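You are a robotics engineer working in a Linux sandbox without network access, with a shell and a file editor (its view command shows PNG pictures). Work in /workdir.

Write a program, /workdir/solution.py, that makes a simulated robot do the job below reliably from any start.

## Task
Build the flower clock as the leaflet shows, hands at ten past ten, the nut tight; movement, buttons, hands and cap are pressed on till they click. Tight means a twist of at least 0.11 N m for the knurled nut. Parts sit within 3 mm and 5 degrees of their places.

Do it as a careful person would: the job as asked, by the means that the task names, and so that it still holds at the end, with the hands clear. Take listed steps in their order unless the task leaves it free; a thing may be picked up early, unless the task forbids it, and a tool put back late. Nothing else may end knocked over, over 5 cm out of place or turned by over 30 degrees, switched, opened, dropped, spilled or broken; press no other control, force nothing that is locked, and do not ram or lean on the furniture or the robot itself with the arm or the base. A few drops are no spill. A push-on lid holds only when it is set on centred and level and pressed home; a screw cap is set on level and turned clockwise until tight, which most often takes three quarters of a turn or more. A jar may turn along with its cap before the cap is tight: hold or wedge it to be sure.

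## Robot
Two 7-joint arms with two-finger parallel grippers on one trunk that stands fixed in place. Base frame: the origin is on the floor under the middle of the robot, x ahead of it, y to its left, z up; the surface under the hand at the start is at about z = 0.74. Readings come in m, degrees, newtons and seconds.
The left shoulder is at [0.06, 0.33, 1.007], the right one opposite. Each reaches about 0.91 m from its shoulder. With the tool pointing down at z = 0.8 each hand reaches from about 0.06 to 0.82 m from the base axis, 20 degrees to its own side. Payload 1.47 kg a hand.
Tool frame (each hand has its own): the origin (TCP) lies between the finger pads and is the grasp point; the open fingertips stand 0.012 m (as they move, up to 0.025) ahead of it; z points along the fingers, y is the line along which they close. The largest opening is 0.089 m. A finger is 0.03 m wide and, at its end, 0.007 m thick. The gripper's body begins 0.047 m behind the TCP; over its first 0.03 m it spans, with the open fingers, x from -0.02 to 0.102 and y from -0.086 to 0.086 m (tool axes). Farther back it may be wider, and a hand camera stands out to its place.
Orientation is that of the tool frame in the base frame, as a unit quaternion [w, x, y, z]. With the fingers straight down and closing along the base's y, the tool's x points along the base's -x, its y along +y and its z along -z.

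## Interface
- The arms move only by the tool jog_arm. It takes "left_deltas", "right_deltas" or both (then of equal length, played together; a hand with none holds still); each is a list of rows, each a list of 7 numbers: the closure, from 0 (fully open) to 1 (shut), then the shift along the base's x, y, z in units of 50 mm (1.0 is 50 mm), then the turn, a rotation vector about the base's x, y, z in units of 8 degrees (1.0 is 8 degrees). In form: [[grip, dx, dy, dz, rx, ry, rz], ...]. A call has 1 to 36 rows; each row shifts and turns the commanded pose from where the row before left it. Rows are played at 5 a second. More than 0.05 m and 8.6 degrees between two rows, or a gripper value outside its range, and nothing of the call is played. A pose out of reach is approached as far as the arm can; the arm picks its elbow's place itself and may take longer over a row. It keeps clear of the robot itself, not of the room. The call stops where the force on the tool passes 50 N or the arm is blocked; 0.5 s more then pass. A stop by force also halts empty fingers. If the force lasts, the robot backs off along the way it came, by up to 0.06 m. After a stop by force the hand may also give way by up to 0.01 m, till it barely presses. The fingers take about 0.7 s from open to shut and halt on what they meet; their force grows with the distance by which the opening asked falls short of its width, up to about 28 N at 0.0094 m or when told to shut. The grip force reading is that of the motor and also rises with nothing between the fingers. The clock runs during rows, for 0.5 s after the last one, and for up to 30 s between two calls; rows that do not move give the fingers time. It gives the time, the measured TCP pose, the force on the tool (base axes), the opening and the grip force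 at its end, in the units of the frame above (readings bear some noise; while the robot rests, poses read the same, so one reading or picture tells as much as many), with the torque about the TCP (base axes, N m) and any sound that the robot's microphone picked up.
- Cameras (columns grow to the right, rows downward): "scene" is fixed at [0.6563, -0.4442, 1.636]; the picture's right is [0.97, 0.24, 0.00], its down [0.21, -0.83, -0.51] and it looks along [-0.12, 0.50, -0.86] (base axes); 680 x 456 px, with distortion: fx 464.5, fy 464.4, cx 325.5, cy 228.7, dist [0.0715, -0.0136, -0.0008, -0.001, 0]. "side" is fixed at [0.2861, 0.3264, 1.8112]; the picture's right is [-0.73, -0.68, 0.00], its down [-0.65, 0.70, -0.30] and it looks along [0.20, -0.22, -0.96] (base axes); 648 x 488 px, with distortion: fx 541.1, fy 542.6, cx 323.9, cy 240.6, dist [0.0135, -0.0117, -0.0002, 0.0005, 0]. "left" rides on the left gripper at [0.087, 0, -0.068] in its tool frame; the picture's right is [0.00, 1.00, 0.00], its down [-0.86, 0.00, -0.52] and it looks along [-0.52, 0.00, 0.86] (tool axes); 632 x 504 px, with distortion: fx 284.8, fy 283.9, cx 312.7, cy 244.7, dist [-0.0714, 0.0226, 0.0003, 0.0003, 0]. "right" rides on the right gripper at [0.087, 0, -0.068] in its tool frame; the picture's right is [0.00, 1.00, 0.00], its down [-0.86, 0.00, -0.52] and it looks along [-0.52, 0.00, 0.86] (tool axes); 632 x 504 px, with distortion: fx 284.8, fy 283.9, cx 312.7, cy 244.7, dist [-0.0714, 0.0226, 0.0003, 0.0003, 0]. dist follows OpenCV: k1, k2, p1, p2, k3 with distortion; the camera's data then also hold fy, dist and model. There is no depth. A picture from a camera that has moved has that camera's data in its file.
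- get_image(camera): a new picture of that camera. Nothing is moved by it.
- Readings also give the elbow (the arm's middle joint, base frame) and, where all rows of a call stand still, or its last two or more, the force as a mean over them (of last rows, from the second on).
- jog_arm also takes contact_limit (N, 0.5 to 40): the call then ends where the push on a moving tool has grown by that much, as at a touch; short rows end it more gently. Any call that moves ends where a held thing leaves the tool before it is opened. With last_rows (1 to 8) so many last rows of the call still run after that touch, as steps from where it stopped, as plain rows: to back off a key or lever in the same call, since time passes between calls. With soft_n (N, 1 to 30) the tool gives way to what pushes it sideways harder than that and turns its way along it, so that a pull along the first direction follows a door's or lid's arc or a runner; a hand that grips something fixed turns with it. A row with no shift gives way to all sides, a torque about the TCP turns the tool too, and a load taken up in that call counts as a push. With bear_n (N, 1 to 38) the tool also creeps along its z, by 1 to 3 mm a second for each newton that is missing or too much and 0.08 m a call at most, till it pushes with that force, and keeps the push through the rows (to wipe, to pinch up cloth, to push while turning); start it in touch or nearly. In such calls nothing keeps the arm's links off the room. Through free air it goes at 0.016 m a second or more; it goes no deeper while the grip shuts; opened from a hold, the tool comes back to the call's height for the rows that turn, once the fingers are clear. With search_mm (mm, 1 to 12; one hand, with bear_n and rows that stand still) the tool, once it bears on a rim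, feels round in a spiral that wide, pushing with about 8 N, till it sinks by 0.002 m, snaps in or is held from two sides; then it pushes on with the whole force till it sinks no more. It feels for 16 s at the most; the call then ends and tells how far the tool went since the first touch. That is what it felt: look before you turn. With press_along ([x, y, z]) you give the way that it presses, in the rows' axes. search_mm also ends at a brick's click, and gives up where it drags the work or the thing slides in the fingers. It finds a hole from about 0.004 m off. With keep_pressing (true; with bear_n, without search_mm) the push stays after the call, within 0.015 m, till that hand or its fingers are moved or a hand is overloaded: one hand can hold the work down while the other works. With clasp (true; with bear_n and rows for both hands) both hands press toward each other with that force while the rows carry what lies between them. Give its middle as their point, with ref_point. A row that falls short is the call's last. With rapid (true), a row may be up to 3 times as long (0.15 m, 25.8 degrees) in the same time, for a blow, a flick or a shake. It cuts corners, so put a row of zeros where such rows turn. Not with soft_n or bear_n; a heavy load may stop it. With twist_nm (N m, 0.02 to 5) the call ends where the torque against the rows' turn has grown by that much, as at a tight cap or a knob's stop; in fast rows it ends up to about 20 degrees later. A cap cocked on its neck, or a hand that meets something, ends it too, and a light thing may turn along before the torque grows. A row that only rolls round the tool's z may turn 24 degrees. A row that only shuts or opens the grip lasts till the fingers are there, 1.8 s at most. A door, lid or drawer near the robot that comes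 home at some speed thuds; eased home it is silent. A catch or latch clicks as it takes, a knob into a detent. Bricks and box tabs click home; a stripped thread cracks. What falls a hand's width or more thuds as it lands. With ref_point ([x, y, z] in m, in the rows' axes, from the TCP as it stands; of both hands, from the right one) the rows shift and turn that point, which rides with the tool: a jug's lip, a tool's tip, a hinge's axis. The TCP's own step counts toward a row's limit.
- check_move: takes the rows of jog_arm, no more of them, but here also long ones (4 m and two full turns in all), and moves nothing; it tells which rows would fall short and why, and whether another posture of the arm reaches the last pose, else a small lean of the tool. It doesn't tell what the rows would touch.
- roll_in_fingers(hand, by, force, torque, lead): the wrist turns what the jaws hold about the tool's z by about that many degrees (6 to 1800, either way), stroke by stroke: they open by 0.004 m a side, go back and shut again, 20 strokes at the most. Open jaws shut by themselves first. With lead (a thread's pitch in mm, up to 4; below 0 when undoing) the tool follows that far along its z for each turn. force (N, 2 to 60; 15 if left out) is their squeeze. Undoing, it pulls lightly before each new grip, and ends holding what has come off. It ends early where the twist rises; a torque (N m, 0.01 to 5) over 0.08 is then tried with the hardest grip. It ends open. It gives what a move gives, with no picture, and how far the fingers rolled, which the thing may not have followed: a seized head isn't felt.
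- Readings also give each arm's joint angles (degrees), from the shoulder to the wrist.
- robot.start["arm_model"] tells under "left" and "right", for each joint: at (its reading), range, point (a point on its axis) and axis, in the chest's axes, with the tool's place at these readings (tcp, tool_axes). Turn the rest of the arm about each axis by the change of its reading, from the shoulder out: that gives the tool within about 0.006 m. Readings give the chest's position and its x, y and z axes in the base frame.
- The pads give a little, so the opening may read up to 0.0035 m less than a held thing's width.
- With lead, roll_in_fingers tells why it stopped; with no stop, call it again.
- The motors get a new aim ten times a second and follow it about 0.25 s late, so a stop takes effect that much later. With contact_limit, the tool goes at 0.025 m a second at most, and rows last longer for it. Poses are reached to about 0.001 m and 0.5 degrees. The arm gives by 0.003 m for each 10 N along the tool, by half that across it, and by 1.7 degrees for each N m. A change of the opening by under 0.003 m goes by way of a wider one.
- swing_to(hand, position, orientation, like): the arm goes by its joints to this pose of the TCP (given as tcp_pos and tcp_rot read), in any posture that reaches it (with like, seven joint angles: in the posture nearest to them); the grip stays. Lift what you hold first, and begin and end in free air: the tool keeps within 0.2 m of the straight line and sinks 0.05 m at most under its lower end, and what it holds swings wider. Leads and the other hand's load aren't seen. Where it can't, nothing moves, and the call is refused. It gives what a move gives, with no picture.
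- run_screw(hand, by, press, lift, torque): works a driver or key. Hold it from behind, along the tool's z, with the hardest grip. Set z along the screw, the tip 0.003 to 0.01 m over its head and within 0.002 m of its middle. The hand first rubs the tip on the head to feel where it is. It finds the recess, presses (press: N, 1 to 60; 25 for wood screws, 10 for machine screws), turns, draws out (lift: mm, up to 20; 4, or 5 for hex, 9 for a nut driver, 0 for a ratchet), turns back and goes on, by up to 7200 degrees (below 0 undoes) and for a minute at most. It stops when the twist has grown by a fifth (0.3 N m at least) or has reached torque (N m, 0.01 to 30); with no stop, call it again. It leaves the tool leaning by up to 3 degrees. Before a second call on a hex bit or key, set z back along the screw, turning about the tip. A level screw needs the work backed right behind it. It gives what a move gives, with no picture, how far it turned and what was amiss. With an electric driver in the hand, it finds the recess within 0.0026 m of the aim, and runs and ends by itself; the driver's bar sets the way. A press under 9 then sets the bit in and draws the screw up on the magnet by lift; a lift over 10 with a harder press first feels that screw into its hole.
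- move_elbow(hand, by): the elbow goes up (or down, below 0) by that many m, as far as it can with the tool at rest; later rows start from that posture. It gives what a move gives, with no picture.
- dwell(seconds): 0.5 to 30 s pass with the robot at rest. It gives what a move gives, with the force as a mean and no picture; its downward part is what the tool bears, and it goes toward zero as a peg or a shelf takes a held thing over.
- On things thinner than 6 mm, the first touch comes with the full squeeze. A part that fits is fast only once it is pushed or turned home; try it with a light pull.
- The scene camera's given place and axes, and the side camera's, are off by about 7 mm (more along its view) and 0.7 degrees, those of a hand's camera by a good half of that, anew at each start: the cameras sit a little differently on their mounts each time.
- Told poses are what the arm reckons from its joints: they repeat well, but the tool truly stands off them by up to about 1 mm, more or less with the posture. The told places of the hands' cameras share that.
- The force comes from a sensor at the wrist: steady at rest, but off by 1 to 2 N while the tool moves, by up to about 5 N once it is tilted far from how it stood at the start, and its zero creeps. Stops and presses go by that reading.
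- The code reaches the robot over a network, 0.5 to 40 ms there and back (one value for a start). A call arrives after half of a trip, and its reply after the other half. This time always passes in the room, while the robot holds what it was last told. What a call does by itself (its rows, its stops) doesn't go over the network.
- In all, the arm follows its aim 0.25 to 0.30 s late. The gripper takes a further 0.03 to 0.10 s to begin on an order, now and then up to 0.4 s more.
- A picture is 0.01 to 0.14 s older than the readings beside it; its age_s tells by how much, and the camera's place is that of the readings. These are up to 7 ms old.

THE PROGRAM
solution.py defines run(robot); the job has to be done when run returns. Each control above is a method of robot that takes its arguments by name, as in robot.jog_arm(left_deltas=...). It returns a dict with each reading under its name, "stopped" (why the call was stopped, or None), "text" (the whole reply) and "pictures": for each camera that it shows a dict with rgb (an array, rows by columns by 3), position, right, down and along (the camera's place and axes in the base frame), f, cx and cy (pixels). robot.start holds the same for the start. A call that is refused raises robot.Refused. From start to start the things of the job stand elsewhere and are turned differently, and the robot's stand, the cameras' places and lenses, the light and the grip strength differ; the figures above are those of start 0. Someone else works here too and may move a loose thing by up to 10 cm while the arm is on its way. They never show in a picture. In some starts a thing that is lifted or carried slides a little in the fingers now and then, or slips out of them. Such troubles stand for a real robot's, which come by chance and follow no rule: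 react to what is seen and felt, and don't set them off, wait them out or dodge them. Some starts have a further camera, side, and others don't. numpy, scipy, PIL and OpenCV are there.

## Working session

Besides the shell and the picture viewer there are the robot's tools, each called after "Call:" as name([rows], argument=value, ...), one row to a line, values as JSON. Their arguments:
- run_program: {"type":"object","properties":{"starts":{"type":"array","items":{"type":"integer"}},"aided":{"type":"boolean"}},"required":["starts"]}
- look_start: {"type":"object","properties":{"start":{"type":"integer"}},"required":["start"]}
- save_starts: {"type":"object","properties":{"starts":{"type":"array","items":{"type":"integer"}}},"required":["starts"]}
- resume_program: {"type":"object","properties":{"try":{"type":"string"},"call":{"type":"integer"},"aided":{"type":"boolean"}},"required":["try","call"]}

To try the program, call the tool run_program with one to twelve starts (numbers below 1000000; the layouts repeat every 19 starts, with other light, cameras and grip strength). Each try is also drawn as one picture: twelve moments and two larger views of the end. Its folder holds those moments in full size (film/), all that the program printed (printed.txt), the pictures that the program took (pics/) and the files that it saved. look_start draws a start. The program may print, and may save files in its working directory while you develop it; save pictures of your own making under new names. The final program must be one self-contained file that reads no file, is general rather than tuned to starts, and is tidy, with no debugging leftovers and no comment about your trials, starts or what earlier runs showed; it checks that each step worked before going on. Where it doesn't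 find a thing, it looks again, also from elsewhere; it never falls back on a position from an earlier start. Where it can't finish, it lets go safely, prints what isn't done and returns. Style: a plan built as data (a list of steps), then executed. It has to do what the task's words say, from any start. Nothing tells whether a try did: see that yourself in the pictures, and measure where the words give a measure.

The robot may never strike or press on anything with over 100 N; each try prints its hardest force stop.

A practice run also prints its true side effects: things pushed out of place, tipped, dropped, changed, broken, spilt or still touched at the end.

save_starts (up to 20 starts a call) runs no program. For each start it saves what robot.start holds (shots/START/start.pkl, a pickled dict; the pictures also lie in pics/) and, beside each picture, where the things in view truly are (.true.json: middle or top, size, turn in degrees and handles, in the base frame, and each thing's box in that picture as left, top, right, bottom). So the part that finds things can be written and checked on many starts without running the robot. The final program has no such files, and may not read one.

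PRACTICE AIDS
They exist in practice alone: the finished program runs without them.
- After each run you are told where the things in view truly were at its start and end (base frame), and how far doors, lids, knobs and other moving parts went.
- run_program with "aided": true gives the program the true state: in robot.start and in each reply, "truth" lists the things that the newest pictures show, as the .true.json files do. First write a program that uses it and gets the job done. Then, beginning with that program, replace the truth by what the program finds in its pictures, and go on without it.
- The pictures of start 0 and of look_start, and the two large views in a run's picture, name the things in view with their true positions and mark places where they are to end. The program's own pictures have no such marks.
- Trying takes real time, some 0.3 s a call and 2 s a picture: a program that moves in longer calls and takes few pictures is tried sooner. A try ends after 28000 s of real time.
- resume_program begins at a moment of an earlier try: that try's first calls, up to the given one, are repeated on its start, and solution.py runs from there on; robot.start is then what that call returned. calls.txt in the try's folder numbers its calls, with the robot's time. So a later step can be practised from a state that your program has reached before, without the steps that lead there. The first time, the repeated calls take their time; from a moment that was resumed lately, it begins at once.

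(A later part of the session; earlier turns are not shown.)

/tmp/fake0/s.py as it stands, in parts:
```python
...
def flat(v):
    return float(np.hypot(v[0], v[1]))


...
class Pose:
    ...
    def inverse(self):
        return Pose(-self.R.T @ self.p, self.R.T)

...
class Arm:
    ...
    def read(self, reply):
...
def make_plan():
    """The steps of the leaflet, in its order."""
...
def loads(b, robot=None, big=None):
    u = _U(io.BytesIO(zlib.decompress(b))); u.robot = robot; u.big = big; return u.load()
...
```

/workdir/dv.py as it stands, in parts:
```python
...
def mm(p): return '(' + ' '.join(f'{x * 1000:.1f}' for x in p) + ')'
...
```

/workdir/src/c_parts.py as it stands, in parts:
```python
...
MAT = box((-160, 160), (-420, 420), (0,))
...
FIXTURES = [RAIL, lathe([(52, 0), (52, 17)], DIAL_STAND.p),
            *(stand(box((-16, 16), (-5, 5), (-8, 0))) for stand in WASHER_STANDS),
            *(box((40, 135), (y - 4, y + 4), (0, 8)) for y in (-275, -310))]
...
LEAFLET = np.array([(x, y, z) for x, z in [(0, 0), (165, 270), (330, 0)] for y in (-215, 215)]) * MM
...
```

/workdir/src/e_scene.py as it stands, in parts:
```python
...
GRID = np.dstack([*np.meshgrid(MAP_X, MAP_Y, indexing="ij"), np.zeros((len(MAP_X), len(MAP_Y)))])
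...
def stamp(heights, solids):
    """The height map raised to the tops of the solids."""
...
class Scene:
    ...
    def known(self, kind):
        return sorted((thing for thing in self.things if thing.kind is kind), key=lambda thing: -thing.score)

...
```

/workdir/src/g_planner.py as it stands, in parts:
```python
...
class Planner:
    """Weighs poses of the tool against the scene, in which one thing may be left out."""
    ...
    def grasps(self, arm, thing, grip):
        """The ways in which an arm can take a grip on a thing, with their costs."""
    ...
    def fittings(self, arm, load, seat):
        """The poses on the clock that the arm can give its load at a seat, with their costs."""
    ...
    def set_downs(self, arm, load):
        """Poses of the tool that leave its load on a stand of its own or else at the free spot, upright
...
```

Call:
run_program(starts=[6,8,9,10,11,12,14,16], aided=true)

```text
start 6: the program ran to its end; ended at 1010 s after 613 calls; force stops 0; side effects: none; picture: runs/021_start6/film.png
truly, at the start (base frame, m): rubber washer middle [0.482, 0.215, 0.758], turned -90.0 degrees; brass washer middle [0.542, 0.215, 0.758], turned -90.0 degrees; clock dial middle [0.602, 0.37, 0.774], turned -55.0 degrees; clock movement middle [0.817, -0.203, 0.765], turned 79.0 degrees; knurled nut middle [0.471, 0.11, 0.753], turned -146.0 degrees; purple flower button middle [0.63, -0.342, 0.754], turned -40.0 degrees; yellow flower button middle [0.417, 0.205, 0.745], turned 17.0 degrees; pink flower button middle [0.707, -0.154, 0.754], turned -162.0 degrees; blue flower button middle [0.482, 0.163, 0.754], turned 164.0 degrees; purple flower button middle [0.69, -0.071, 0.754], turned -12.0 degrees;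 yellow flower button middle [0.414, 0.037, 0.745], turned 8.0 degrees; pink flower button middle [0.448, -0.073, 0.754], turned 135.0 degrees; blue flower button middle [0.653, -0.289, 0.754], turned 148.0 degrees; purple flower button middle [0.436, -0.029, 0.751], turned 160.0 degrees; yellow flower button middle [0.413, -0.259, 0.745], turned -61.0 degrees; pink flower button middle [0.64, -0.056, 0.754], turned 158.0 degrees
truly, at the end (base frame, m): rubber washer middle [0.596, 0.072, 0.774], turned -92.0 degrees; brass washer middle [0.596, 0.072, 0.782], turned -92.0 degrees; clock dial middle [0.596, 0.072, 0.777], turned -92.0 degrees; clock movement middle [0.602, 0.072, 0.782], turned -91.0 degrees; knurled nut middle [0.596, 0.072, 0.787], turned -94.0 degrees; purple flower button middle [0.562, 0.135, 0.786], turned -77.0 degrees; yellow flower button middle [0.533, 0.037, 0.786], turned 14.0 degrees; pink flower button middle [0.634, 0.133, 0.786], turned -119.0 degrees; blue flower button middle [0.66, 0.106, 0.786], turned 88.0 degrees; purple flower button middle [0.668, 0.07, 0.786], turned 45.0 degrees; yellow flower button middle [0.598, 0.144, 0.786], turned 7.0 degrees; pink flower button middle [0.63, 0.008, 0.786], turned 118.0 degrees; blue flower button middle [0.594, 0.0, 0.786], turned 117.0 degrees; purple flower button middle [0.558, 0.01, 0.786], turned 153.0 degrees; yellow flower button middle [0.658, 0.034, 0.786], turned -33.0 degrees; pink flower button middle [0.524, 0.074, 0.786], turned 111.0 degrees
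movement: the fingers met something over the movement
movement: the fingers met something over the movement
movement: the fingers met something over the movement
movement: the fingers met something over the movement
purple button at 4: the part slipped out of the fingers
purple button at 8: the part slipped out of the fingers
The clock is built.
sim 1010s real 2615s cpu 82s calls 613 pics 156 0:268 1:25 2:37 3:21 4:156 5:28 6:23 7:19 8:21 9:74 10:20 11:19 12:19 13:64 14:26 15:26 16:25 17:39 18:35 19:23

start 8: the program ran to its end; ended at 715 s after 466 calls; force stops 0; side effects: none; picture: runs/021_start8/film.png
truly, at the start (base frame, m): rubber washer middle [0.482, 0.165, 0.758], turned -90.0 degrees; brass washer middle [0.542, 0.165, 0.758], turned -90.0 degrees; clock dial middle [0.602, 0.32, 0.774], turned -55.0 degrees; clock movement middle [0.663, -0.116, 0.774], turned 113.0 degrees; knurled nut middle [0.602, 0.165, 0.753], turned -90.0 degrees; purple flower button middle [0.473, 0.085, 0.754], turned -177.0 degrees; yellow flower button middle [0.454, -0.242, 0.754], turned 76.0 degrees; pink flower button middle [0.668, -0.387, 0.754], turned 155.0 degrees; blue flower button middle [0.412, 0.072, 0.745], turned -85.0 degrees; purple flower button middle [0.496, -0.357, 0.754], turned -99.0 degrees; yellow flower button middle [0.436, -0.295, 0.751], turned -166.0 degrees; pink flower button middle [0.611, -0.366, 0.754], turned 94.0 degrees; blue flower button middle [0.555, -0.233, 0.754], turned -72.0 degrees; purple flower button middle [0.42, -0.362, 0.745], turned 152.0 degrees; yellow flower button middle [0.418, -0.143, 0.745], turned 178.0 degrees; pink flower button middle [0.411, -0.056, 0.745], turned 109.0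 degrees
truly, at the end (base frame, m): rubber washer middle [0.589, 0.021, 0.774], turned -91.0 degrees; brass washer middle [0.588, 0.021, 0.782], turned -93.0 degrees; clock dial middle [0.588, 0.021, 0.777], turned -92.0 degrees; clock movement middle [0.594, 0.021, 0.782], turned -91.0 degrees; knurled nut middle [0.588, 0.021, 0.787], turned -39.0 degrees; purple flower button middle [0.55, -0.041, 0.786], turned -178.0 degrees; yellow flower button middle [0.649, -0.017, 0.786], turned 29.0 degrees; pink flower button middle [0.622, -0.042, 0.786], turned -117.0 degrees; blue flower button middle [0.586, -0.051, 0.786], turned -87.0 degrees; purple flower button middle [0.66, 0.019, 0.786], turned -101.0 degrees; yellow flower button middle [0.59, 0.093, 0.786], turned -172.0 degrees; pink flower button middle [0.625, 0.082, 0.786], turned 108.0 degrees; blue flower button middle [0.651, 0.055, 0.786], turned -134.0 degrees; purple flower button middle [0.553, 0.084, 0.786], turned 41.0 degrees; yellow flower button middle [0.524, -0.014, 0.786], turned 160.0 degrees; pink flower button middle [0.516, 0.023, 0.786], turned 77.0 degrees
movement: the movement has slid in the fingers
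purple button at 8: the fingers met something over the purple button
hour hand: the hour hand cannot be reached
hour hand: the hour hand cannot be reached
hour hand: the hour hand cannot be reached
hour hand: the hour hand cannot be reached
hour hand: the hour hand cannot be reached
hour hand: the hour hand cannot be reached
hour hand: the hour hand cannot be reached
hour hand: the hour hand cannot be reached
Not done: hour hand, minute hand, cap
sim 715s real 1995s cpu 51s calls 466 pics 108 0:80 1:20 2:42 3:22 4:146 5:25 6:20 7:21 8:19 9:18 10:18 11:18 12:23 13:92 14:38 15:23 16:20 17:28!

start 9: the program ran to its end; ended at 880 s after 556 calls; force stops 0; side effects: none; picture: runs/021_start9/film.png
truly, at the start (base frame, m): rubber washer middle [0.432, 0.315, 0.758], turned -90.0 degrees; brass washer middle [0.492, 0.315, 0.758], turned -90.0 degrees; clock dial middle [0.552, 0.47, 0.774], turned -55.0 degrees; clock movement middle [0.669, -0.035, 0.774], turned -103.0 degrees; knurled nut middle [0.415, 0.195, 0.753], turned 0.0 degrees; purple flower button middle [0.469, -0.256, 0.752], turned 9.0 degrees; yellow flower button middle [0.359, -0.266, 0.745], turned 74.0 degrees; pink flower button middle [0.615, 0.027, 0.754], turned 0.0 degrees; blue flower button middle [0.549, -0.01, 0.754], turned -58.0 degrees; purple flower button middle [0.642, -0.219, 0.754], turned 133.0 degrees; yellow flower button middle [0.587, -0.174, 0.754], turned -127.0 degrees; pink flower button middle [0.402, -0.135, 0.754], turned 6.0 degrees; blue flower button middle [0.414, 0.065, 0.754], turned 115.0 degrees; purple flower button middle [0.442, -0.202, 0.754], turned 53.0 degrees; yellow flower button middle [0.418, 0.133, 0.754], turned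 -148.0 degrees; pink flower button middle [0.758, -0.121, 0.745], turned -85.0 degrees
truly, at the end (base frame, m): rubber washer middle [0.548, 0.175, 0.774], turned -102.0 degrees; brass washer middle [0.549, 0.175, 0.782], turned -104.0 degrees; clock dial middle [0.549, 0.175, 0.777], turned -102.0 degrees; clock movement middle [0.554, 0.174, 0.782], turned -102.0 degrees; knurled nut middle [0.548, 0.175, 0.787], turned 43.0 degrees; purple flower button middle [0.527, 0.244, 0.786], turned -6.0 degrees; yellow flower button middle [0.602, 0.127, 0.786], turned 93.0 degrees; pink flower button middle [0.57, 0.107, 0.786], turned -13.0 degrees; blue flower button middle [0.617, 0.197, 0.786], turned 4.0 degrees; purple flower button middle [0.619, 0.16, 0.786], turned -163.0 degrees; yellow flower button middle [0.564, 0.245, 0.786], turned -124.0 degrees; pink flower button middle [0.478, 0.191, 0.786], turned -20.0 degrees; blue flower button middle [0.495, 0.224, 0.786], turned 118.0 degrees; purple flower button middle [0.5, 0.122, 0.786], turned 26.0 degrees; yellow flower button middle [0.48, 0.153, 0.786], turned -161.0 degrees; pink flower button middle [0.597, 0.228, 0.786], turned -53.0 degrees
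nut: it is not seen in its place
cap: the cap cannot be reached
cap: the cap cannot be reached
cap: the cap cannot be reached
cap: the cap cannot be reached
cap: the cap cannot be reached
cap: the arm fell short
cap: the arm fell short
cap: the arm fell short
Not done: cap
sim 880s real 2493s cpu 61s calls 556 pics 140 0:29 1:29 2:34 3:29 4:186 5:24 6:22 7:19 8:21 9:22 10:18 11:20 12:25 13:52 14:22 15:27 16:25 17:37 18:36 19:156!

start 10: the program ran to its end; ended at 706 s after 460 calls; force stops 0; side effects: none; picture: runs/021_start10/film.png
truly, at the start (base frame, m): rubber washer middle [0.432, 0.265, 0.758], turned -90.0 degrees; brass washer middle [0.492, 0.265, 0.758], turned -90.0 degrees; clock dial middle [0.552, 0.42, 0.774], turned -55.0 degrees; clock movement middle [0.619, -0.058, 0.774], turned 164.0 degrees; knurled nut middle [0.471, 0.339, 0.753], turned 173.0 degrees; purple flower button middle [0.439, -0.162, 0.754], turned 149.0 degrees; yellow flower button middle [0.379, 0.166, 0.745], turned 30.0 degrees; pink flower button middle [0.601, -0.241, 0.754], turned -68.0 degrees; blue flower button middle [0.43, 0.077, 0.754], turned -70.0 degrees; purple flower button middle [0.405, 0.0, 0.754], turned -27.0 degrees; yellow flower button middle [0.482, -0.017, 0.754], turned -168.0 degrees; pink flower button middle [0.729, -0.133, 0.745], turned -88.0 degrees; blue flower button middle [0.563, 0.013, 0.754], turned 5.0 degrees; purple flower button middle [0.401, -0.064, 0.754], turned 61.0 degrees; yellow flower button middle [0.747, -0.205, 0.745], turned 32.0 degrees; pink flower button middle [0.538, -0.175, 0.754], turned -170.0 degrees
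truly, at the end (base frame, m): rubber washer middle [0.536, 0.124, 0.774], turned -91.0 degrees; clock dial middle [0.535, 0.124, 0.777], turned -91.0 degrees; clock movement middle [0.542, 0.124, 0.782], turned -90.0 degrees; knurled nut middle [0.536, 0.124, 0.787], turned -109.0 degrees; purple flower button middle [0.5, 0.187, 0.786], turned 133.0 degrees; yellow flower button middle [0.473, 0.089, 0.786], turned 28.0 degrees; pink flower button middle [0.571, 0.061, 0.786], turned 21.0 degrees; blue flower button middle [0.598, 0.159, 0.786], turned -116.0 degrees; purple flower button middle [0.607, 0.123, 0.786], turned -27.0 degrees; yellow flower button middle [0.536, 0.196, 0.786], turned -168.0 degrees; pink flower button middle [0.463, 0.125, 0.786], turned -150.0 degrees; blue flower button middle [0.535, 0.052, 0.786], turned -11.0 degrees; purple flower button middle [0.499, 0.062, 0.786], turned 120.0 degrees; yellow flower button middle [0.597, 0.087, 0.786], turned -29.0 degrees; pink flower button middle [0.572, 0.186, 0.786], turned 175.0 degrees; blue flower button middle [0.473, 0.161, 0.786], turned -2.0 degrees
purple button at 12: the purple button cannot be reached
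The clock is built.
sim 706s real 2088s cpu 50s calls 460 pics 108 0:32 1:21 2:24 3:17 4:161 5:31 6:36 7:21 8:18 9:21 10:22 11:33 12:22 13:20 14:36 15:22 16:21 17:30 18:35 19:42

start 11: the program ran to its end; ended at 1723 s after 978 calls; force stops 0; side effects: none; picture: runs/021_start11/film.png
truly, at the start (base frame, m): rubber washer middle [0.532, 0.215, 0.758], turned -90.0 degrees; brass washer middle [0.592, 0.215, 0.758], turned -90.0 degrees; clock dial middle [0.652, 0.37, 0.774], turned -55.0 degrees; clock movement middle [0.88, -0.27, 0.765], turned 38.0 degrees; knurled nut middle [0.652, 0.215, 0.753], turned -90.0 degrees; purple flower button middle [0.573, -0.295, 0.754], turned 105.0 degrees; yellow flower button middle [0.477, 0.045, 0.745], turned -153.0 degrees; pink flower button middle [0.604, -0.348, 0.754], turned -133.0 degrees; blue flower button middle [0.497, 0.129, 0.754], turned -175.0 degrees; purple flower button middle [0.685, -0.087, 0.754], turned 40.0 degrees; yellow flower button middle [0.762, -0.101, 0.754], turned 106.0 degrees; pink flower button middle [0.496, -0.018, 0.754], turned -148.0 degrees; blue flower button middle [0.631, -0.133, 0.754], turned -107.0 degrees; purple flower button middle [0.682, -0.279, 0.754], turned -114.0 degrees; yellow flower button middle [0.529, -0.203, 0.754], turned 155.0 degrees; pink flower button middle [0.546, 0.176, 0.754], turned -87.0 degrees
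truly, at the end (base frame, m): rubber washer middle [0.532, 0.215, 0.758], turned -90.0 degrees; brass washer middle [0.592, 0.215, 0.758], turned -90.0 degrees; clock dial middle [0.652, 0.37, 0.774], turned -55.0 degrees; clock movement middle [0.88, -0.27, 0.765], turned 38.0 degrees; knurled nut middle [0.652, 0.215, 0.753], turned -90.0 degrees; purple flower button middle [0.573, -0.295, 0.754], turned 105.0 degrees; yellow flower button middle [0.477, 0.045, 0.745], turned -153.0 degrees; pink flower button middle [0.604, -0.348, 0.754], turned -133.0 degrees; blue flower button middle [0.497, 0.129, 0.754], turned -175.0 degrees; purple flower button middle [0.685, -0.087, 0.754], turned 40.0 degrees; yellow flower button middle [0.762, -0.101, 0.754], turned 106.0 degrees; pink flower button middle [0.496, -0.018, 0.754], turned -148.0 degrees; blue flower button middle [0.631, -0.133, 0.754], turned -107.0 degrees; purple flower button middle [0.682, -0.279, 0.754], turned -114.0 degrees; yellow flower button middle [0.529, -0.203, 0.754], turned 155.0 degrees; pink flower button middle [0.546, 0.176, 0.754], turned -87.0 degrees
movement: the movement could not be taken
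movement: the movement could not be taken
movement: the movement could not be taken
movement: the movement could not be taken
movement: the movement could not be taken
movement: the movement could not be taken
movement: the movement could not be taken
movement: the movement could not be taken
Not done: movement, rubber washer, dial, brass washer, nut, purple button at 12, yellow button at 1, pink button at 2, blue button at 3, purple button at 4, yellow button at 5, pink button at 6, blue button at 7, purple button at 8, yellow button at 9, pink button at 10, blue button at 11, hour hand, minute hand, cap
sim 1723s real 2946s cpu 82s calls 978 pics 386 0:1677!

start 12: the program ran to its end; ended at 930 s after 597 calls; force stops 0; side effects: none; picture: runs/021_start12/film.png
truly, at the start (base frame, m): rubber washer middle [0.432, 0.165, 0.758], turned -90.0 degrees; brass washer middle [0.492, 0.165, 0.758], turned -90.0 degrees; clock dial middle [0.552, 0.32, 0.774], turned -55.0 degrees; clock movement middle [0.664, -0.187, 0.774], turned -176.0 degrees; knurled nut middle [0.43, 0.085, 0.753], turned -79.0 degrees; purple flower button middle [0.583, -0.135, 0.754], turned -14.0 degrees; yellow flower button middle [0.463, -0.193, 0.754], turned -32.0 degrees; pink flower button middle [0.497, -0.244, 0.754], turned 113.0 degrees; blue flower button middle [0.391, -0.401, 0.752], turned 158.0 degrees; purple flower button middle [0.427, -0.003, 0.754], turned -166.0 degrees; yellow flower button middle [0.429, -0.073, 0.754], turned -24.0 degrees; pink flower button middle [0.556, -0.087, 0.754], turned 57.0 degrees; blue flower button middle [0.405, -0.177, 0.754], turned 102.0 degrees; purple flower button middle [0.36, -0.092, 0.745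], turned 91.0 degrees; yellow flower button middle [0.669, -0.375, 0.754], turned 49.0 degrees; pink flower button middle [0.444, -0.305, 0.754], turned -79.0 degrees
truly, at the end (base frame, m): rubber washer middle [0.552, 0.022, 0.774], turned -88.0 degrees; brass washer middle [0.552, 0.022, 0.782], turned -92.0 degrees; clock dial middle [0.552, 0.022, 0.777], turned -91.0 degrees; clock movement middle [0.558, 0.022, 0.782], turned -91.0 degrees; knurled nut middle [0.552, 0.022, 0.787], turned -14.0 degrees; purple flower button middle [0.517, 0.085, 0.786], turned 75.0 degrees; yellow flower button middle [0.614, -0.015, 0.786], turned -78.0 degrees; pink flower button middle [0.589, 0.084, 0.786], turned 112.0 degrees; blue flower button middle [0.615, 0.057, 0.786], turned 79.0 degrees; purple flower button middle [0.624, 0.021, 0.786], turned -167.0 degrees; yellow flower button middle [0.554, 0.094, 0.786], turned -25.0 degrees; pink flower button middle [0.587, -0.041, 0.786], turned 56.0 degrees; blue flower button middle [0.491, 0.059, 0.786], turned 72.0 degrees; purple flower button middle [0.515, -0.04, 0.786], turned 90.0 degrees; yellow flower button middle [0.489, -0.013, 0.786], turned 48.0 degrees; pink flower button middle [0.48, 0.023, 0.786], turned -110.0 degrees
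rubber washer: the rubber washer would not go on
rubber washer: the rubber washer would not go on
The clock is built.
sim 930s real 2886s cpu 61s calls 597 pics 132 0:55 1:217 2:36 3:22 4:172 5:18 6:24 7:18 8:20 9:19 10:21 11:21 12:19 13:20 14:30 15:29 16:42 17:35 18:32 19:33

start 14: the program ran to its end; ended at 724 s after 505 calls; force stops 0; side effects: none; picture: runs/021_start14/film.png
truly, at the start (base frame, m): rubber washer middle [0.382, 0.165, 0.758], turned -90.0 degrees; brass washer middle [0.442, 0.165, 0.758], turned -90.0 degrees; clock dial middle [0.502, 0.32, 0.774], turned -55.0 degrees; clock movement middle [0.591, -0.192, 0.774], turned 17.0 degrees; knurled nut middle [0.502, 0.165, 0.753], turned -90.0 degrees; purple flower button middle [0.353, -0.016, 0.754], turned 164.0 degrees; yellow flower button middle [0.351, -0.094, 0.754], turned 31.0 degrees; pink flower button middle [0.329, -0.154, 0.745], turned -140.0 degrees; blue flower button middle [0.524, -0.32, 0.754], turned -91.0 degrees; purple flower button middle [0.517, -0.126, 0.754], turned -179.0 degrees; yellow flower button middle [0.429, -0.39, 0.754], turned 105.0 degrees; pink flower button middle [0.334, -0.28, 0.75], turned -84.0 degrees; blue flower button middle [0.452, -0.289, 0.754], turned -1.0 degrees; purple flower button middle [0.345, 0.113, 0.754], turned 124.0 degrees; yellow flower button middle [0.335, 0.049, 0.751], turned 77.0 degrees; pink flower button middle [0.591, -0.099, 0.754], turned -145.0 degrees
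truly, at the end (base frame, m): rubber washer middle [0.497, 0.024, 0.774], turned -91.0 degrees; clock dial middle [0.497, 0.025, 0.777], turned -92.0 degrees; clock movement middle [0.503, 0.024, 0.782], turned -91.0 degrees; knurled nut middle [0.497, 0.024, 0.787], turned -43.0 degrees; purple flower button middle [0.569, 0.023, 0.786], turned 162.0 degrees; yellow flower button middle [0.433, -0.01, 0.786], turned 30.0 degrees; pink flower button middle [0.531, -0.039, 0.786], turned -140.0 degrees; blue flower button middle [0.56, 0.059, 0.786], turned -18.0 degrees; purple flower button middle [0.462, 0.088, 0.786], turned 179.0 degrees; pink flower button middle [0.534, 0.086, 0.786], turned -94.0 degrees; blue flower button middle [0.435, 0.062, 0.786], turned 88.0 degrees; purple flower button middle [0.459, -0.037, 0.786], turned 136.0 degrees; yellow flower button middle [0.499, 0.097, 0.786], turned 71.0 degrees; pink flower button middle [0.425, 0.027, 0.786], turned 168.0 degrees; blue flower button middle [0.495, -0.047, 0.786], turned 99.0 degrees; hour hand middle [0.563, -0.27, 0.759], turned 125.0 degrees
purple button at 4: the fingers did not close on the part
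pink button at 10: the arm fell short
pink button at 10: the arm fell short
hour hand: the hour hand cannot be reached
hour hand: the hour hand cannot be reached
hour hand: the hour hand cannot be reached
hour hand: the hour hand cannot be reached
hour hand: the hour hand cannot be reached
hour hand: the hour hand cannot be reached
hour hand: the hour hand cannot be reached
hour hand: the hour hand cannot be reached
Not done: hour hand, minute hand, cap
sim 724s real 2234s cpu 52s calls 505 pics 111 0:46 1:29 2:30 3:29 4:181 5:18 6:24 7:23 8:22 9:39 10:18 11:22 12:23 13:19 14:37 15:79 16:21 17:24!

start 16: the program ran to its end; ended at 720 s after 494 calls; force stops 0; side effects: none; picture: runs/021_start16/film.png
truly, at the start (base frame, m): rubber washer middle [0.532, 0.115, 0.758], turned -90.0 degrees; brass washer middle [0.592, 0.115, 0.758], turned -90.0 degrees; clock dial middle [0.652, 0.27, 0.774], turned -55.0 degrees; clock movement middle [0.737, -0.228, 0.774], turned 175.0 degrees; knurled nut middle [0.652, 0.115, 0.753], turned -90.0 degrees; purple flower button middle [0.464, -0.307, 0.745], turned -28.0 degrees; yellow flower button middle [0.512, -0.356, 0.754], turned -131.0 degrees; pink flower button middle [0.828, -0.359, 0.745], turned 81.0 degrees; blue flower button middle [0.505, -0.039, 0.754], turned 112.0 degrees; purple flower button middle [0.726, -0.157, 0.754], turned 107.0 degrees; yellow flower button middle [0.479, -0.264, 0.745], turned -4.0 degrees; pink flower button middle [0.472, -0.115, 0.745], turned -12.0 degrees; blue flower button middle [0.517, -0.433, 0.754], turned -89.0 degrees; purple flower button middle [0.519, -0.101, 0.754], turned 112.0 degrees; yellow flower button middle [0.585,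 -0.43, 0.754], turned -12.0 degrees; pink flower button middle [0.65, -0.138, 0.754], turned -17.0 degrees
truly, at the end (base frame, m): rubber washer middle [0.646, -0.023, 0.774], turned -90.0 degrees; brass washer middle [0.647, -0.022, 0.782], turned -91.0 degrees; clock dial middle [0.647, -0.022, 0.777], turned -91.0 degrees; clock movement middle [0.652, -0.022, 0.782], turned -90.0 degrees; knurled nut middle [0.646, -0.022, 0.787], turned -41.0 degrees; purple flower button middle [0.612, 0.041, 0.786], turned -15.0 degrees; yellow flower button middle [0.584, -0.057, 0.786], turned -131.0 degrees; pink flower button middle [0.684, 0.04, 0.786], turned 83.0 degrees; blue flower button middle [0.585, 0.015, 0.786], turned 79.0 degrees; purple flower button middle [0.61, -0.084, 0.786], turned 106.0 degrees; yellow flower button middle [0.709, -0.058, 0.786], turned 10.0 degrees; pink flower button middle [0.682, -0.084, 0.786], turned 3.0 degrees; blue flower button middle [0.71, 0.014, 0.786], turned -105.0 degrees; purple flower button middle [0.719, -0.022, 0.786], turned 156.0 degrees; yellow flower button middle [0.648, 0.05, 0.786], turned -67.0 degrees; pink flower button middle [0.575, -0.021, 0.786], turned -3.0 degrees
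yellow button at 5: the yellow button has slid in the fingers
blue button at 7: the fingers did not close on the part
pink button at 10: the fingers met something over the pink button
pink button at 10: the fingers met something over the pink button
hour hand: the hour hand cannot be reached
hour hand: the hour hand cannot be reached
hour hand: the hour hand cannot be reached
hour hand: the hour hand cannot be reached
hour hand: the hour hand cannot be reached
hour hand: the hour hand cannot be reached
hour hand: the hour hand cannot be reached
hour hand: the hour hand cannot be reached
Not done: hour hand, minute hand, cap
sim 720s real 2113s cpu 46s calls 494 pics 122 0:37 1:30 2:41 3:29 4:150 5:26 6:21 7:18 8:20 9:32 10:53 11:18 12:33 13:22 14:28 15:62 16:22 17:38!
```

```bash
cd /workdir; cp -r src v/src_run021; for s in 8 14 16; do echo "== $s"; grep -A26 "survey" runs/021_start$s/log.txt | grep -E "hand|cap|board" | grep -v "^[0-9]" | cut -c1-150; X="see_clock" ./L 021_start$s "=== step 17" 0 9; done
```

```text
== 8
   locate_board 1.6s: (601.0 21.1 751.1) y0.2 t0.0 [sup 0.42 n1378 b0.12]
   locate_board 1.5s: (602.9 20.3 748.3) y-0.0 t0.0 [sup 0.77 n1449 b0.00]
   survey 9.0s: board (602.9 20.3 748.3) y-0.0 t0.0 leaflet (820.0 160.3 739.3) y-4.0 t0.0 clock (592.8 18.3 748.4) y-0.1 t0.0
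      minute hand (714.3 -256.1 756.4) y-90.0 t0.0 s0.94
      hour hand (662.2 -256.0 756.4) y-90.0 t0.0 s0.92
      cap (530.8 231.3 748.4) y0.0 t0.0 s0.97
=== step 17 hour hand after call 435
 plan_grasp: TROUBLE the hour hand cannot be reached
436 684s r open_to 1r d(0.0 0.0 0.0) -> (650.7 54.9 840.2) F[-0.1,0.4,-0.4] w38.8 g0.0 q-5,78 
437 685s r travel 3r d(0.0 0.0 0.3) -> (650.7 54.9 840.2) F[-0.1,0.4,-0.2] w38.8 g0.0 q-5,78 
438 691s r find_clock.look_from.travel 27r d(-18.2 -33.2 107.6) a198 -> (631.4 21.1 948.9) F[-0.2,0.2,-0.3] w88.8 g0.1 q27,-112 
 plan_grasp: TROUBLE the hour hand cannot be reached
440 692s r open_to 1r d(0.0 0.0 0.0) -> (631.3 21.2 949.0) F[0.0,0.4,-0.1] w88.8 g0.1 q27,-112 
441 693s r travel 1r d(0.0 0.0 0.0) -> (631.3 21.2 949.0) F[0.0,0.4,-0.2] w88.8 g0.0 q27,-112 
442 694s r find_clock.look_from.travel 2r d(1.4 0.3 -1.2) -> (632.8 21.5 947.9) F[-0.4,0.4,-0.4] w88.8 g0.0 q27,-112 
 plan_grasp: TROUBLE the hour hand cannot be reached
== 14
   locate_board 1.7s: (506.1 19.1 740.3) y0.3 t0.0 [sup 0.50 n1186 b-0.09]
   locate_board 1.4s: (501.9 20.1 748.7) y-0.2 t0.0 [sup 0.70 n1232 b-0.04]
   survey 9.2s: board (501.9 20.1 748.7) y-0.2 t0.0 leaflet (737.2 103.1 739.7) y-3.2 t0.0 clock (490.7 20.2 749.6) y-0.1 t0.0
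      minute hand (612.5 -254.2 756.7) y-90.0 t0.0 s0.95
      hour hand (560.4 -254.1 756.7) y-90.4 t0.0 s0.90
      cap (448.9 522.8 739.7) y0.0 t0.0 s0.69
      cap (389.1 -7.4 748.8) y0.0 t0.0 s0.60
=== step 17 hour hand after call 474
 plan_grasp: TROUBLE the hour hand cannot be reached
475 696s r open_to 1r d(0.0 0.0 0.0) -> (560.5 58.4 840.8) F[0.3,-0.6,-0.1] w38.2 g0.0 q14,-60 
476 697s r travel 3r d(0.0 0.0 0.3) -> (560.5 58.4 840.8) F[0.2,-0.5,-0.1] w38.2 g0.0 q14,-60 
477 700s r find_clock.look_from.travel 10r d(-27.5 -38.8 107.7) a53 -> (532.7 19.5 949.0) F[0.2,-0.6,0.2] w88.9 g0.1 q26,-113 
 plan_grasp: TROUBLE the hour hand cannot be reached
479 701s r open_to 1r d(0.0 0.0 0.0) -> (532.8 19.5 948.6) F[0.2,-0.4,0.0] w88.9 g0.1 q26,-113 
480 702s r travel 1r d(0.0 0.0 0.0) -> (532.8 19.5 948.7) F[0.0,-0.2,-0.2] w88.9 g0.0 q26,-113 
481 703s r find_clock.look_from.travel 2r d(0.2 0.3 -0.3) -> (532.8 19.5 948.7) F[0.1,-0.6,0.2] w88.9 g0.0 q26,-113 
 plan_grasp: TROUBLE the hour hand cannot be reached
== 16
   locate_board 1.6s: (653.1 -34.9 749.8) y-0.1 t0.0 [sup 0.64 n1494 b0.31]
   locate_board 1.5s: (652.1 -31.5 749.5) y-0.1 t0.0 [sup 0.84 n1610 b0.19]
   survey 10.2s: board (652.1 -31.5 749.5) y-0.1 t0.0 leaflet (887.1 -36.1 740.5) y-0.1 t0.0 clock (641.9 -30.7 750.3) y-0.2 t0.0
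      cap (789.6 182.9 749.6) y0.0 t0.0 s0.90
      minute hand (763.7 -307.1 757.6) y-90.1 t0.0 s0.90
      hour hand (711.9 -307.0 757.6) y-91.4 t0.0 s0.84
=== step 17 hour hand after call 451
 plan_grasp: TROUBLE the hour hand cannot be reached
452 678s r open_to 1r d(0.0 0.0 0.0) -> (707.8 14.7 844.7) F[-0.5,-0.1,0.4] w38.4 g0.2 q-6,60 
453 679s r travel 1r d(0.0 0.0 0.0) -> (707.8 14.7 844.7) F[-0.4,-0.1,0.3] w38.4 g0.1 q-6,60 
454 684s r find_clock.look_from.travel 21r d(-25.3 -45.7 104.2) a162 -> (682.1 -31.4 948.5) F[-0.5,-0.2,0.2] w89.0 g0.0 q31,-112 
456 685s r find.look_from.travel 2r d(0.5 0.8 0.6) -> (682.5 -30.6 949.4) F[-0.5,0.1,0.4] w89.0 g0.0 q31,-113 
458 690s r find.look_from.travel 21r d(100.6 -0.7 -0.1) a147 -> (782.9 -30.6 948.5) F[-0.5,-0.2,0.1] Tz0.02 w89.0 g0.1 q5,32 
 plan_grasp: TROUBLE the hour hand cannot be reached
460 691s r open_to 1r d(0.0 0.0 0.0) -> (783.1 -30.6 949.2) F[-0.4,0.0,0.1] w89.0 g0.0 q5,32 
461 692s r travel 1r d(0.0 0.0 0.0) -> (783.1 -30.6 949.1) F[-0.4,0.0,0.1] w89.0 g0.1 q5,32 
```

```bash
cd /workdir; cat >> dv.py <<'EOF'
def refix(sc):
    x, y, _ = np.moveaxis(sc.leaflet.inverse()(GRID), -1, 0); depth, half_width, top = LEAFLET[3]
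    sc.fixed = stamp((sc.leaflet.p[2] + np.maximum(1 - abs(x / depth - 1), 0) * top * (abs(y) < half_width)).astype(np.float32), map(sc.board, [MAT] + FIXTURES))
def step(run,n):
    b,_,_=loads(open(f'/workdir/runs/{run}/step{n}.z','rb').read()); return b
EOF
cat > t40.py <<'EOF'
from dv import *
for run,n in [('021_start8',17),('021_start14',17),('021_start16',17),('021_start9',19),('021_start10',5)]:
    b=step(run,n); st=make_plan()[n]; print(run,[(t.kind.name[:6],mm(t.pose.p),round(t.pose.yaw),round(t.score,2)) for t in b.scene.things if t.kind is st.kind or flat(t.pose.p-b.scene.known(st.kind)[0].pose.p)<.06])
    t=b.scene.known(st.kind)[0]
    for tight in (False,True):
        P=Planner(b.scene,t,tight)
        for arm in (b.left,b.right):
            for g in (t.kind.grip,t.kind.carry):
                G=list(P.grasps(arm,t,g))
                print(' ',tight,arm.hand,g is t.kind.grip,len(G),sum(any(w[0]<np.inf for w in (P.fittings(arm,x.load,st.seat) if g is t.kind.grip else P.set_downs(arm,x.load))) for c,x in G[:12]),end=';')
        print()
EOF
python t40.py
```

```text
021_start8 [('hour h', '(674.4 -270.6 748.4)', -90, np.float64(0.74)), ('cap', '(703.1 -286.2 750.6)', -96, np.float64(0.61)), ('cap', '(648.5 -255.7 759.0)', -84, np.float64(0.51)), ('minute', '(714.3 -256.4 756.4)', -90, np.float64(0.9)), ('hour h', '(662.1 -257.0 756.3)', -90, np.float64(0.95))]
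  False left True 0 0;  False left False 0 0;  False right True 0 0;  False right False 0 0;
  True left True 0 0;  True left False 0 0;  True right True 0 0;  True right False 0 0;
021_start14 [('hour h', '(562.0 -254.1 756.7)', -90, np.float64(0.96)), ('cap', '(584.4 -284.5 751.5)', -48, np.float64(0.46)), ('cap', '(545.9 -254.0 759.1)', -84, np.float64(0.57)), ('minute', '(613.5 -254.2 756.9)', -90, np.float64(0.92))]
  False left True 0 0;  False left False 0 0;  False right True 0 0;  False right False 0 0;
  True left True 0 0;  True left False 0 0;  True right True 0 0;  True right False 0 0;
021_start16 [('minute', '(764.3 -306.7 757.7)', -90, np.float64(0.97)), ('hour h', '(712.5 -306.1 757.7)', -91, np.float64(0.94)), ('cap', '(696.3 -305.2 760.6)', -84, np.float64(0.48))]
  False left True 0 0;  False left False 0 0;  False right True 0 0;  False right False 0 0;
  True left True 0 0;  True left False 0 0;  True right True 0 0;  True right False 0 0;
021_start9 [('cap', '(588.3 544.5 748.9)', 0, np.float64(0.54))]
  False left True 161 12;  False left False 404 12;  False right True 0 0;  False right False 0 0;
  True left True 191 12;  True left False 474 12;  True right True 0 0;  True right False 0 0;
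021_start10 [('purple', '(401.6 -66.2 749.4)', 0, np.float64(0.88)), ('purple', '(405.9 -2.6 749.3)', 0, np.float64(0.86)), ('purple', '(439.0 -164.2 751.7)', -168, np.float64(0.61))]
  False left True 220 12;  False left False 508 12;  False right True 220 12;  False right False 504 12;
  True left True 220 12;  True left False 511 12;  True right True 220 12;  True right False 507 12;
```

```bash
cd /workdir; grep -A26 "survey" runs/021_start9/log.txt | grep -E "cap|board" | grep -v "^[0-9]" | cut -c1-150; X="see_clock|open_to|find_clock|travel 1r" W=170 ./L 021_start9 "=== step 19" 0 60
```

```text
   locate_board 1.5s: (548.4 170.8 752.8) y0.2 t0.0 [sup 0.52 n1221 b0.08]
   locate_board 1.5s: (552.4 171.2 748.8) y-0.0 t0.0 [sup 0.86 n1346 b0.01]
   survey 9.3s: board (552.4 171.2 748.8) y-0.0 t0.0 leaflet (761.4 175.1 739.8) y3.0 t0.0 clock (542.1 170.9 749.6) y0.1 t0.0
=== step 19 cap after call 464
 plan_grasp: cap (588.3 544.5 748.9) y0.0 t0.0 s0.54: left grip (588.3 544.5 776.8) yaw -135 lean 0 in(0.0 0.0 27.9) ground False play 0.006
465 718s r use.park.swing.travel 3r d(0.0 0.0 67.8) -> (549.3 170.0 909.0) F[-0.1,-0.3,0.1] w20.7 g0.2 q23,125 
466 722s r use.park.swing.swing swing_to #111 -> (339.8 -469.9 999.7) F[-0.2,-0.1,0.3] w20.7 g0.0 q-0,-0 
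467 724s l travel 9r d(248.3 75.4 -157.4) a18 -> (587.9 545.1 841.8) F[-0.5,-0.2,-0.1] Tz0.02 w24.9 g0.0 q1,23 
 inspect: cap (588.3 544.5 748.9) y0.0 t0.0 s0.54 -> None
469 728s l find.look_from.travel 19r d(-5.3 47.1 107.0) a138 -> (582.9 591.5 948.4) F[-0.2,-0.2,0.2] Tz0.02 w88.8 g0.1 q24,-114 
 plan_grasp: cap (685.8 643.5 741.3) y-0.0 t22.0 s0.54: left CARRY (687.6 643.5 768.8) yaw 178 lean 0 in(-1.8 0.0 27.5) ground False play 0.006
471 733s l travel 15r d(105.0 53.2 -104.1) a96 -> (687.2 645.2 843.1) F[0.0,-0.8,0.0] Tz0.06 w24.3 g0.0 q9,-40 
 inspect: cap (685.8 643.5 741.3) y-0.0 t22.0 s0.54 -> None
473 735s l find.look_from.travel 6r d(-4.8 -52.8 105.4) a1 -> (682.6 591.8 950.0) F[-0.2,-0.8,-0.4] Tz0.06 w88.8 g0.1 q8,-32 
475 738s l find.look_from.travel 15r d(-100.2 0.6 -1.3) a96 -> (582.2 591.6 948.3) F[-0.4,-0.6,-0.3] Tz0.02 w88.8 g0.2 q17,-115 
 plan_grasp: TROUBLE the cap cannot be reached
 plan_grasp: TROUBLE the cap cannot be reached
 plan_grasp: cap (792.3 641.5 745.4) y-168.4 t73.1 s0.58: left CARRY (778.8 637.8 768.2) yaw -165 lean 24 in(3.5 0.0 26.6) ground True play 0.006
485 753s l travel 25r d(196.6 467.1 -104.3) a153 -> (778.8 639.9 844.1) F[-0.3,-0.6,-0.1] Tz0.05 w24.9 g0.2 q-3,-14 
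 inspect: cap (792.3 641.5 745.4) y-168.4 t73.1 s0.58 -> None
487 755s l find.look_from.travel 10r d(-96.0 -47.7 104.6) a16 -> (682.8 593.0 949.2) F[-0.6,-0.2,0.0] Tz0.04 w88.8 g0.0 q6,-33 
489 758s l find.look_from.travel 9r d(-0.1 -120.6 -0.4) -> (682.2 471.7 948.8) F[0.1,-0.1,0.1] Tz0.03 w88.8 g0.0 q8,-20 
491 762s l find.look_from.travel 15r d(-99.8 120.7 0.2) a96 -> (582.6 593.0 948.4) F[-0.5,-0.1,-0.3] Tz0.02 w88.8 g0.1 q15,-116 
 plan_grasp: TROUBLE the cap cannot be reached
 plan_grasp: TROUBLE the cap cannot be reached
 plan_grasp: cap (788.0 644.6 744.6) y-23.7 t74.9 s0.62: left CARRY (783.6 646.7 767.8) yaw 155 lean 36 in(-9.7 0.0 21.7) ground True play 0.006
501 775s l travel 19r d(201.4 475.1 -105.7) a116 -> (783.7 647.4 843.3) F[0.1,0.2,0.0] w24.9 g0.1 q11,-71 
 inspect: cap (788.0 644.6 744.6) y-23.7 t74.9 s0.62 -> None
 plan_grasp: cap (441.7 316.0 758.5) y83.4 t111.4 s0.51: left CARRY (442.5 297.9 779.5) yaw 92 lean 12 in(-13.3 0.0 24.3) ground True play 0.006
503 779s l travel 15r d(-341.4 -348.2 -0.5) a77 -> (442.2 298.8 843.0) F[-0.5,-0.5,-0.2] w24.9 g0.1 q28,-67 
 inspect: cap (441.7 316.0 758.5) y83.4 t111.4 s0.51 -> None
505 782s l find.look_from.travel 8r d(-49.6 23.9 106.0) a36 -> (392.9 322.7 949.4) F[-0.5,-0.4,-0.1] Tz0.02 w88.8 g0.0 q12,-126 
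 plan_grasp: cap (728.4 642.0 744.0) y-32.7 t91.1 s0.58: left CARRY (718.8 647.5 767.9) yaw 151 lean 36 in(-5.1 0.0 25.8) ground False play 0.006
507 786s l travel 16r d(326.0 326.1 -105.5) a97 -> (719.5 649.4 842.8) F[0.0,-0.2,0.1] Tz0.04 w24.3 g0.1 q-5,-90 
 inspect: cap (728.4 642.0 744.0) y-32.7 t91.1 s0.58 -> None
 plan_grasp: cap (681.3 642.9 744.3) y-11.2 t92.1 s0.51: left CARRY (670.4 645.0 768.1) yaw 170 lean 36 in(-5.0 0.0 25.8) ground False play 0.006
509 788s l travel 6r d(-49.3 -3.2 0.9) a19 -> (670.3 646.1 844.1) F[0.1,-0.2,0.2] Tz0.03 w24.3 g0.0 q-6,-86 
 inspect: cap (681.3 642.9 744.3) y-11.2 t92.1 s0.51 -> None
511 790s l find.look_from.travel 4r d(12.1 -53.6 104.9) a15 -> (682.0 592.3 949.2) F[0.2,-0.3,0.1] Tz0.03 w88.5 g0.0 q-21,-44 
513 794s l find.look_from.travel 15r d(-99.4 -0.1 -0.2) a96 -> (582.3 592.4 948.8) F[-0.1,-0.6,-0.2] w88.5 g0.1 q-12,-123 
515 797s l find.look_from.travel 15r d(100.4 -120.1 -0.0) a96 -> (682.7 472.2 948.6) F[-0.1,-0.4,0.1] Tz0.05 w88.5 g0.1 q-18,-29 
517 801s l find.look_from.travel 17r d(-100.1 0.2 0.1) a107 -> (582.4 473.0 949.2) F[-0.1,-0.4,-0.2] Tz0.02 w88.5 g0.0 q-9,-122 
519 803s l find.look_from.travel 7r d(-189.4 119.7 -0.5) a23 -> (391.9 592.3 948.8) F[-0.3,-0.4,-0.4] w88.5 g0.0 q-20,-118 
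 plan_grasp: cap (520.3 643.7 739.8) y0.0 t0.0 s0.46: left grip (520.3 643.7 767.7) yaw 105 lean 0 in(0.0 -0.0 27.9) ground False play 0.006
521 806s l travel 6r d(128.2 53.2 -106.1) a7 -> (520.8 645.6 842.5) F[-0.1,-0.4,-0.2] w24.3 g0.0 q-17,-116 
 inspect: cap (520.3 643.7 739.8) y0.0 t0.0 s0.46 -> None
523 808s l find.look_from.travel 5r d(62.3 -52.8 106.2) a18 -> (582.8 592.5 949.1) F[-0.1,-0.5,-0.1] w88.8 g0.1 q-15,-124 
 plan_grasp: TROUBLE the cap cannot be reached
 plan_grasp: cap (890.9 687.6 746.5) y-145.3 t87.8 s0.52: left CARRY (877.6 678.8 768.8) yaw -147 lean 48 in(-5.9 -0.0 26.8) ground False play 0.006
529 821s l travel 30r d(294.8 507.8 -106.1) a172 -> (865.7 679.8 842.8) F[0.1,-0.2,0.3] Tz0.05 w24.9 g0.0 q-21,15 
530 824s l swing.travel 10r d(-232.7 0.1 67.0) -> (633.5 679.2 910.2) F[0.3,-0.6,0.2] Tz0.11 w24.9 g0.1 q-5,-4 
531 825s l swing.swing swing_to #137 -> (632.9 679.1 910.2) F[0.3,-0.3,0.2] Tz0.08 w24.9 g0.1 q-5,-4 
532 828s l travel 10r d(245.0 1.0 -67.1) -> (865.6 679.5 842.6) F[0.7,-0.2,0.0] Tz0.1 w24.9 g0.1 q-22,14 
534 830s l travel 3r d(0.0 0.0 0.4) -> (865.7 679.6 843.5) F[0.6,-0.2,-0.1] Tz0.08 w32.7 g0.0 q-22,14 
 plan_grasp: cap (490.2 315.1 759.0) y108.4 t112.6 s0.67: left CARRY (492.0 301.1 780.8) yaw 97 lean 12 in(-9.3 0.0 24.2) ground True play 0.006
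537 839s l swing.swing swing_to #138 -> (491.2 301.2 909.5) F[-0.5,-0.5,0.0] w88.8 g0.0 q6,-66 
538 840s l travel 3r d(1.1 1.2 -66.3) -> (493.1 302.0 843.8) F[-0.1,-0.1,0.2] w24.9 g0.1 q6,-63 
 inspect: cap (490.2 315.1 759.0) y108.4 t112.6 s0.67 -> None
 plan_grasp: cap (890.9 687.6 746.5) y-145.3 t87.8 s0.52: left CARRY (877.6 678.8 768.8) yaw -147 lean 48 in(-5.9 -0.0 26.8) ground False play 0.006
540 847s l travel 24r d(384.8 378.1 -0.5) a126 -> (866.4 678.8 843.6) F[0.4,-0.1,0.2] Tz0.06 w24.9 g0.1 q-23,14 
541 849s l swing.travel 8r d(-233.5 0.1 66.3) -> (632.9 677.8 909.7) F[0.4,-0.4,-0.4] Tz0.08 w24.9 g0.0 q-2,-8 
542 850s l swing.swing swing_to #139 -> (632.1 679.0 909.5) F[0.4,-0.7,0.0] Tz0.12 w24.9 g0.0 q-2,-8 
543 853s l travel 10r d(245.8 1.1 -66.3) -> (866.1 678.5 843.3) F[0.7,-0.2,-0.1] Tz0.09 w24.9 g0.0 q-17,18 
 plan_grasp: cap (890.9 687.6 746.5) y-145.3 t87.8 s0.52: left CARRY (877.6 678.8 768.8) yaw -147 lean 48 in(-5.9 -0.0 26.8) ground False play 0.006
```

View /workdir/runs/021_start9/film.png

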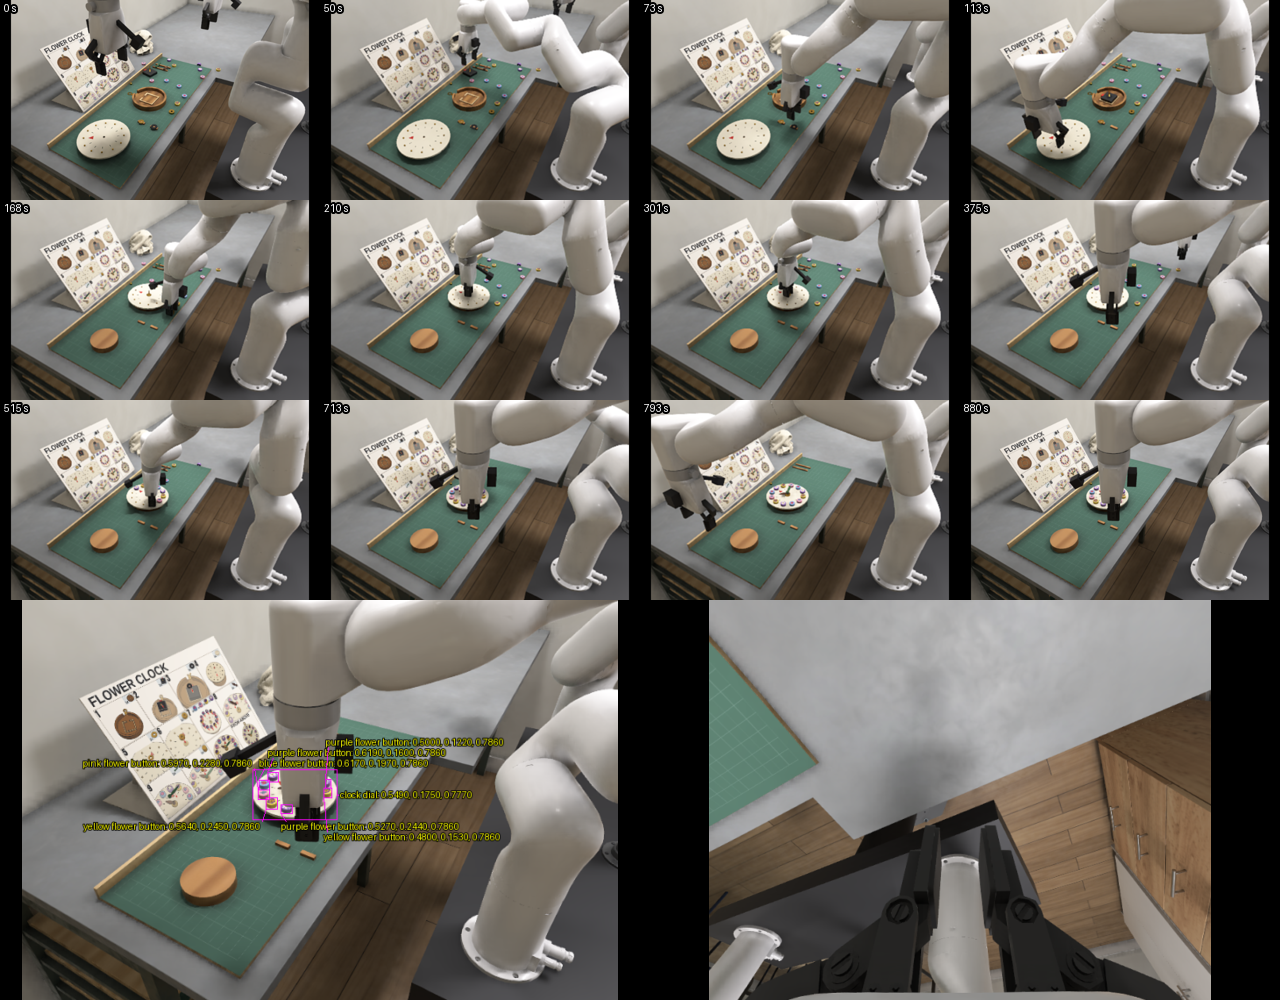

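```bash
cd /workdir; tail -7 runs/021_start9/log.txt | cut -c1-170; python - <<'EOF'
import glob,cv2,numpy as np
f=sorted(glob.glob('/workdir/runs/021_start9/pics/*.png'),key=lambda x:int(x.split('/')[-1].split('_')[0]))
f=[x for x in f if '/000_' not in x][:6]
ims=[cv2.resize(cv2.imread(x),(474,378)) for x in f]
cv2.imwrite('/workdir/v/a.png',np.vstack([np.hstack(ims[:3]),np.hstack(ims[3:])]))
EOF
```

```text
550 870s l take.go.swing.travel 10r d(-233.4 0.1 67.2) a0  -> (632.7 679.1 910.8) F[0.7, 0.4, 0.3] Tz0.04 w24.3 g0.1 q-7,6  
551 870s l take.go.swing.swing swing_to #140  -> (632.8 679.3 910.5) F[0.7, -0.2, 0.3] Tz0.09 w24.3 g0.0 q-7,6  
552 873s l take.go.travel 10r d(245.0 0.7 -67.3) a0  -> (866.3 679.1 842.8) F[0.7, -0.1, 0.1] Tz0.08 w24.3 g0.1 q-17,17  
553 874s l withdraw.let_go.open_to 1r d(0.0 0.0 0.0) a0  -> (866.3 679.2 842.8) F[0.6, -0.2, 0.2] Tz0.08 w32.4 g0.0 q-17,17  
554 875s l withdraw.let_go.go.travel 3r d(0.0 0.0 0.4) a0  -> (866.3 679.2 842.8) F[0.4, -0.2, 0.3] Tz0.07 w32.4 g0.0 q-17,17  
555 878s l withdraw.park.swing.travel 10r d(-233.4 0.1 67.1) a0  -> (633.7 678.7 910.5) F[0.5, -0.2, 0.2] Tz0.08 w32.4 g0.1 q-7,8  
556 880s l withdraw.park.swing.swing swing_to #140  -> (339.8 470.0 1000.2) F[-0.4, 0.0, 0.1] Tz0.02 w32.4 g0.0 q-0,0  
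```

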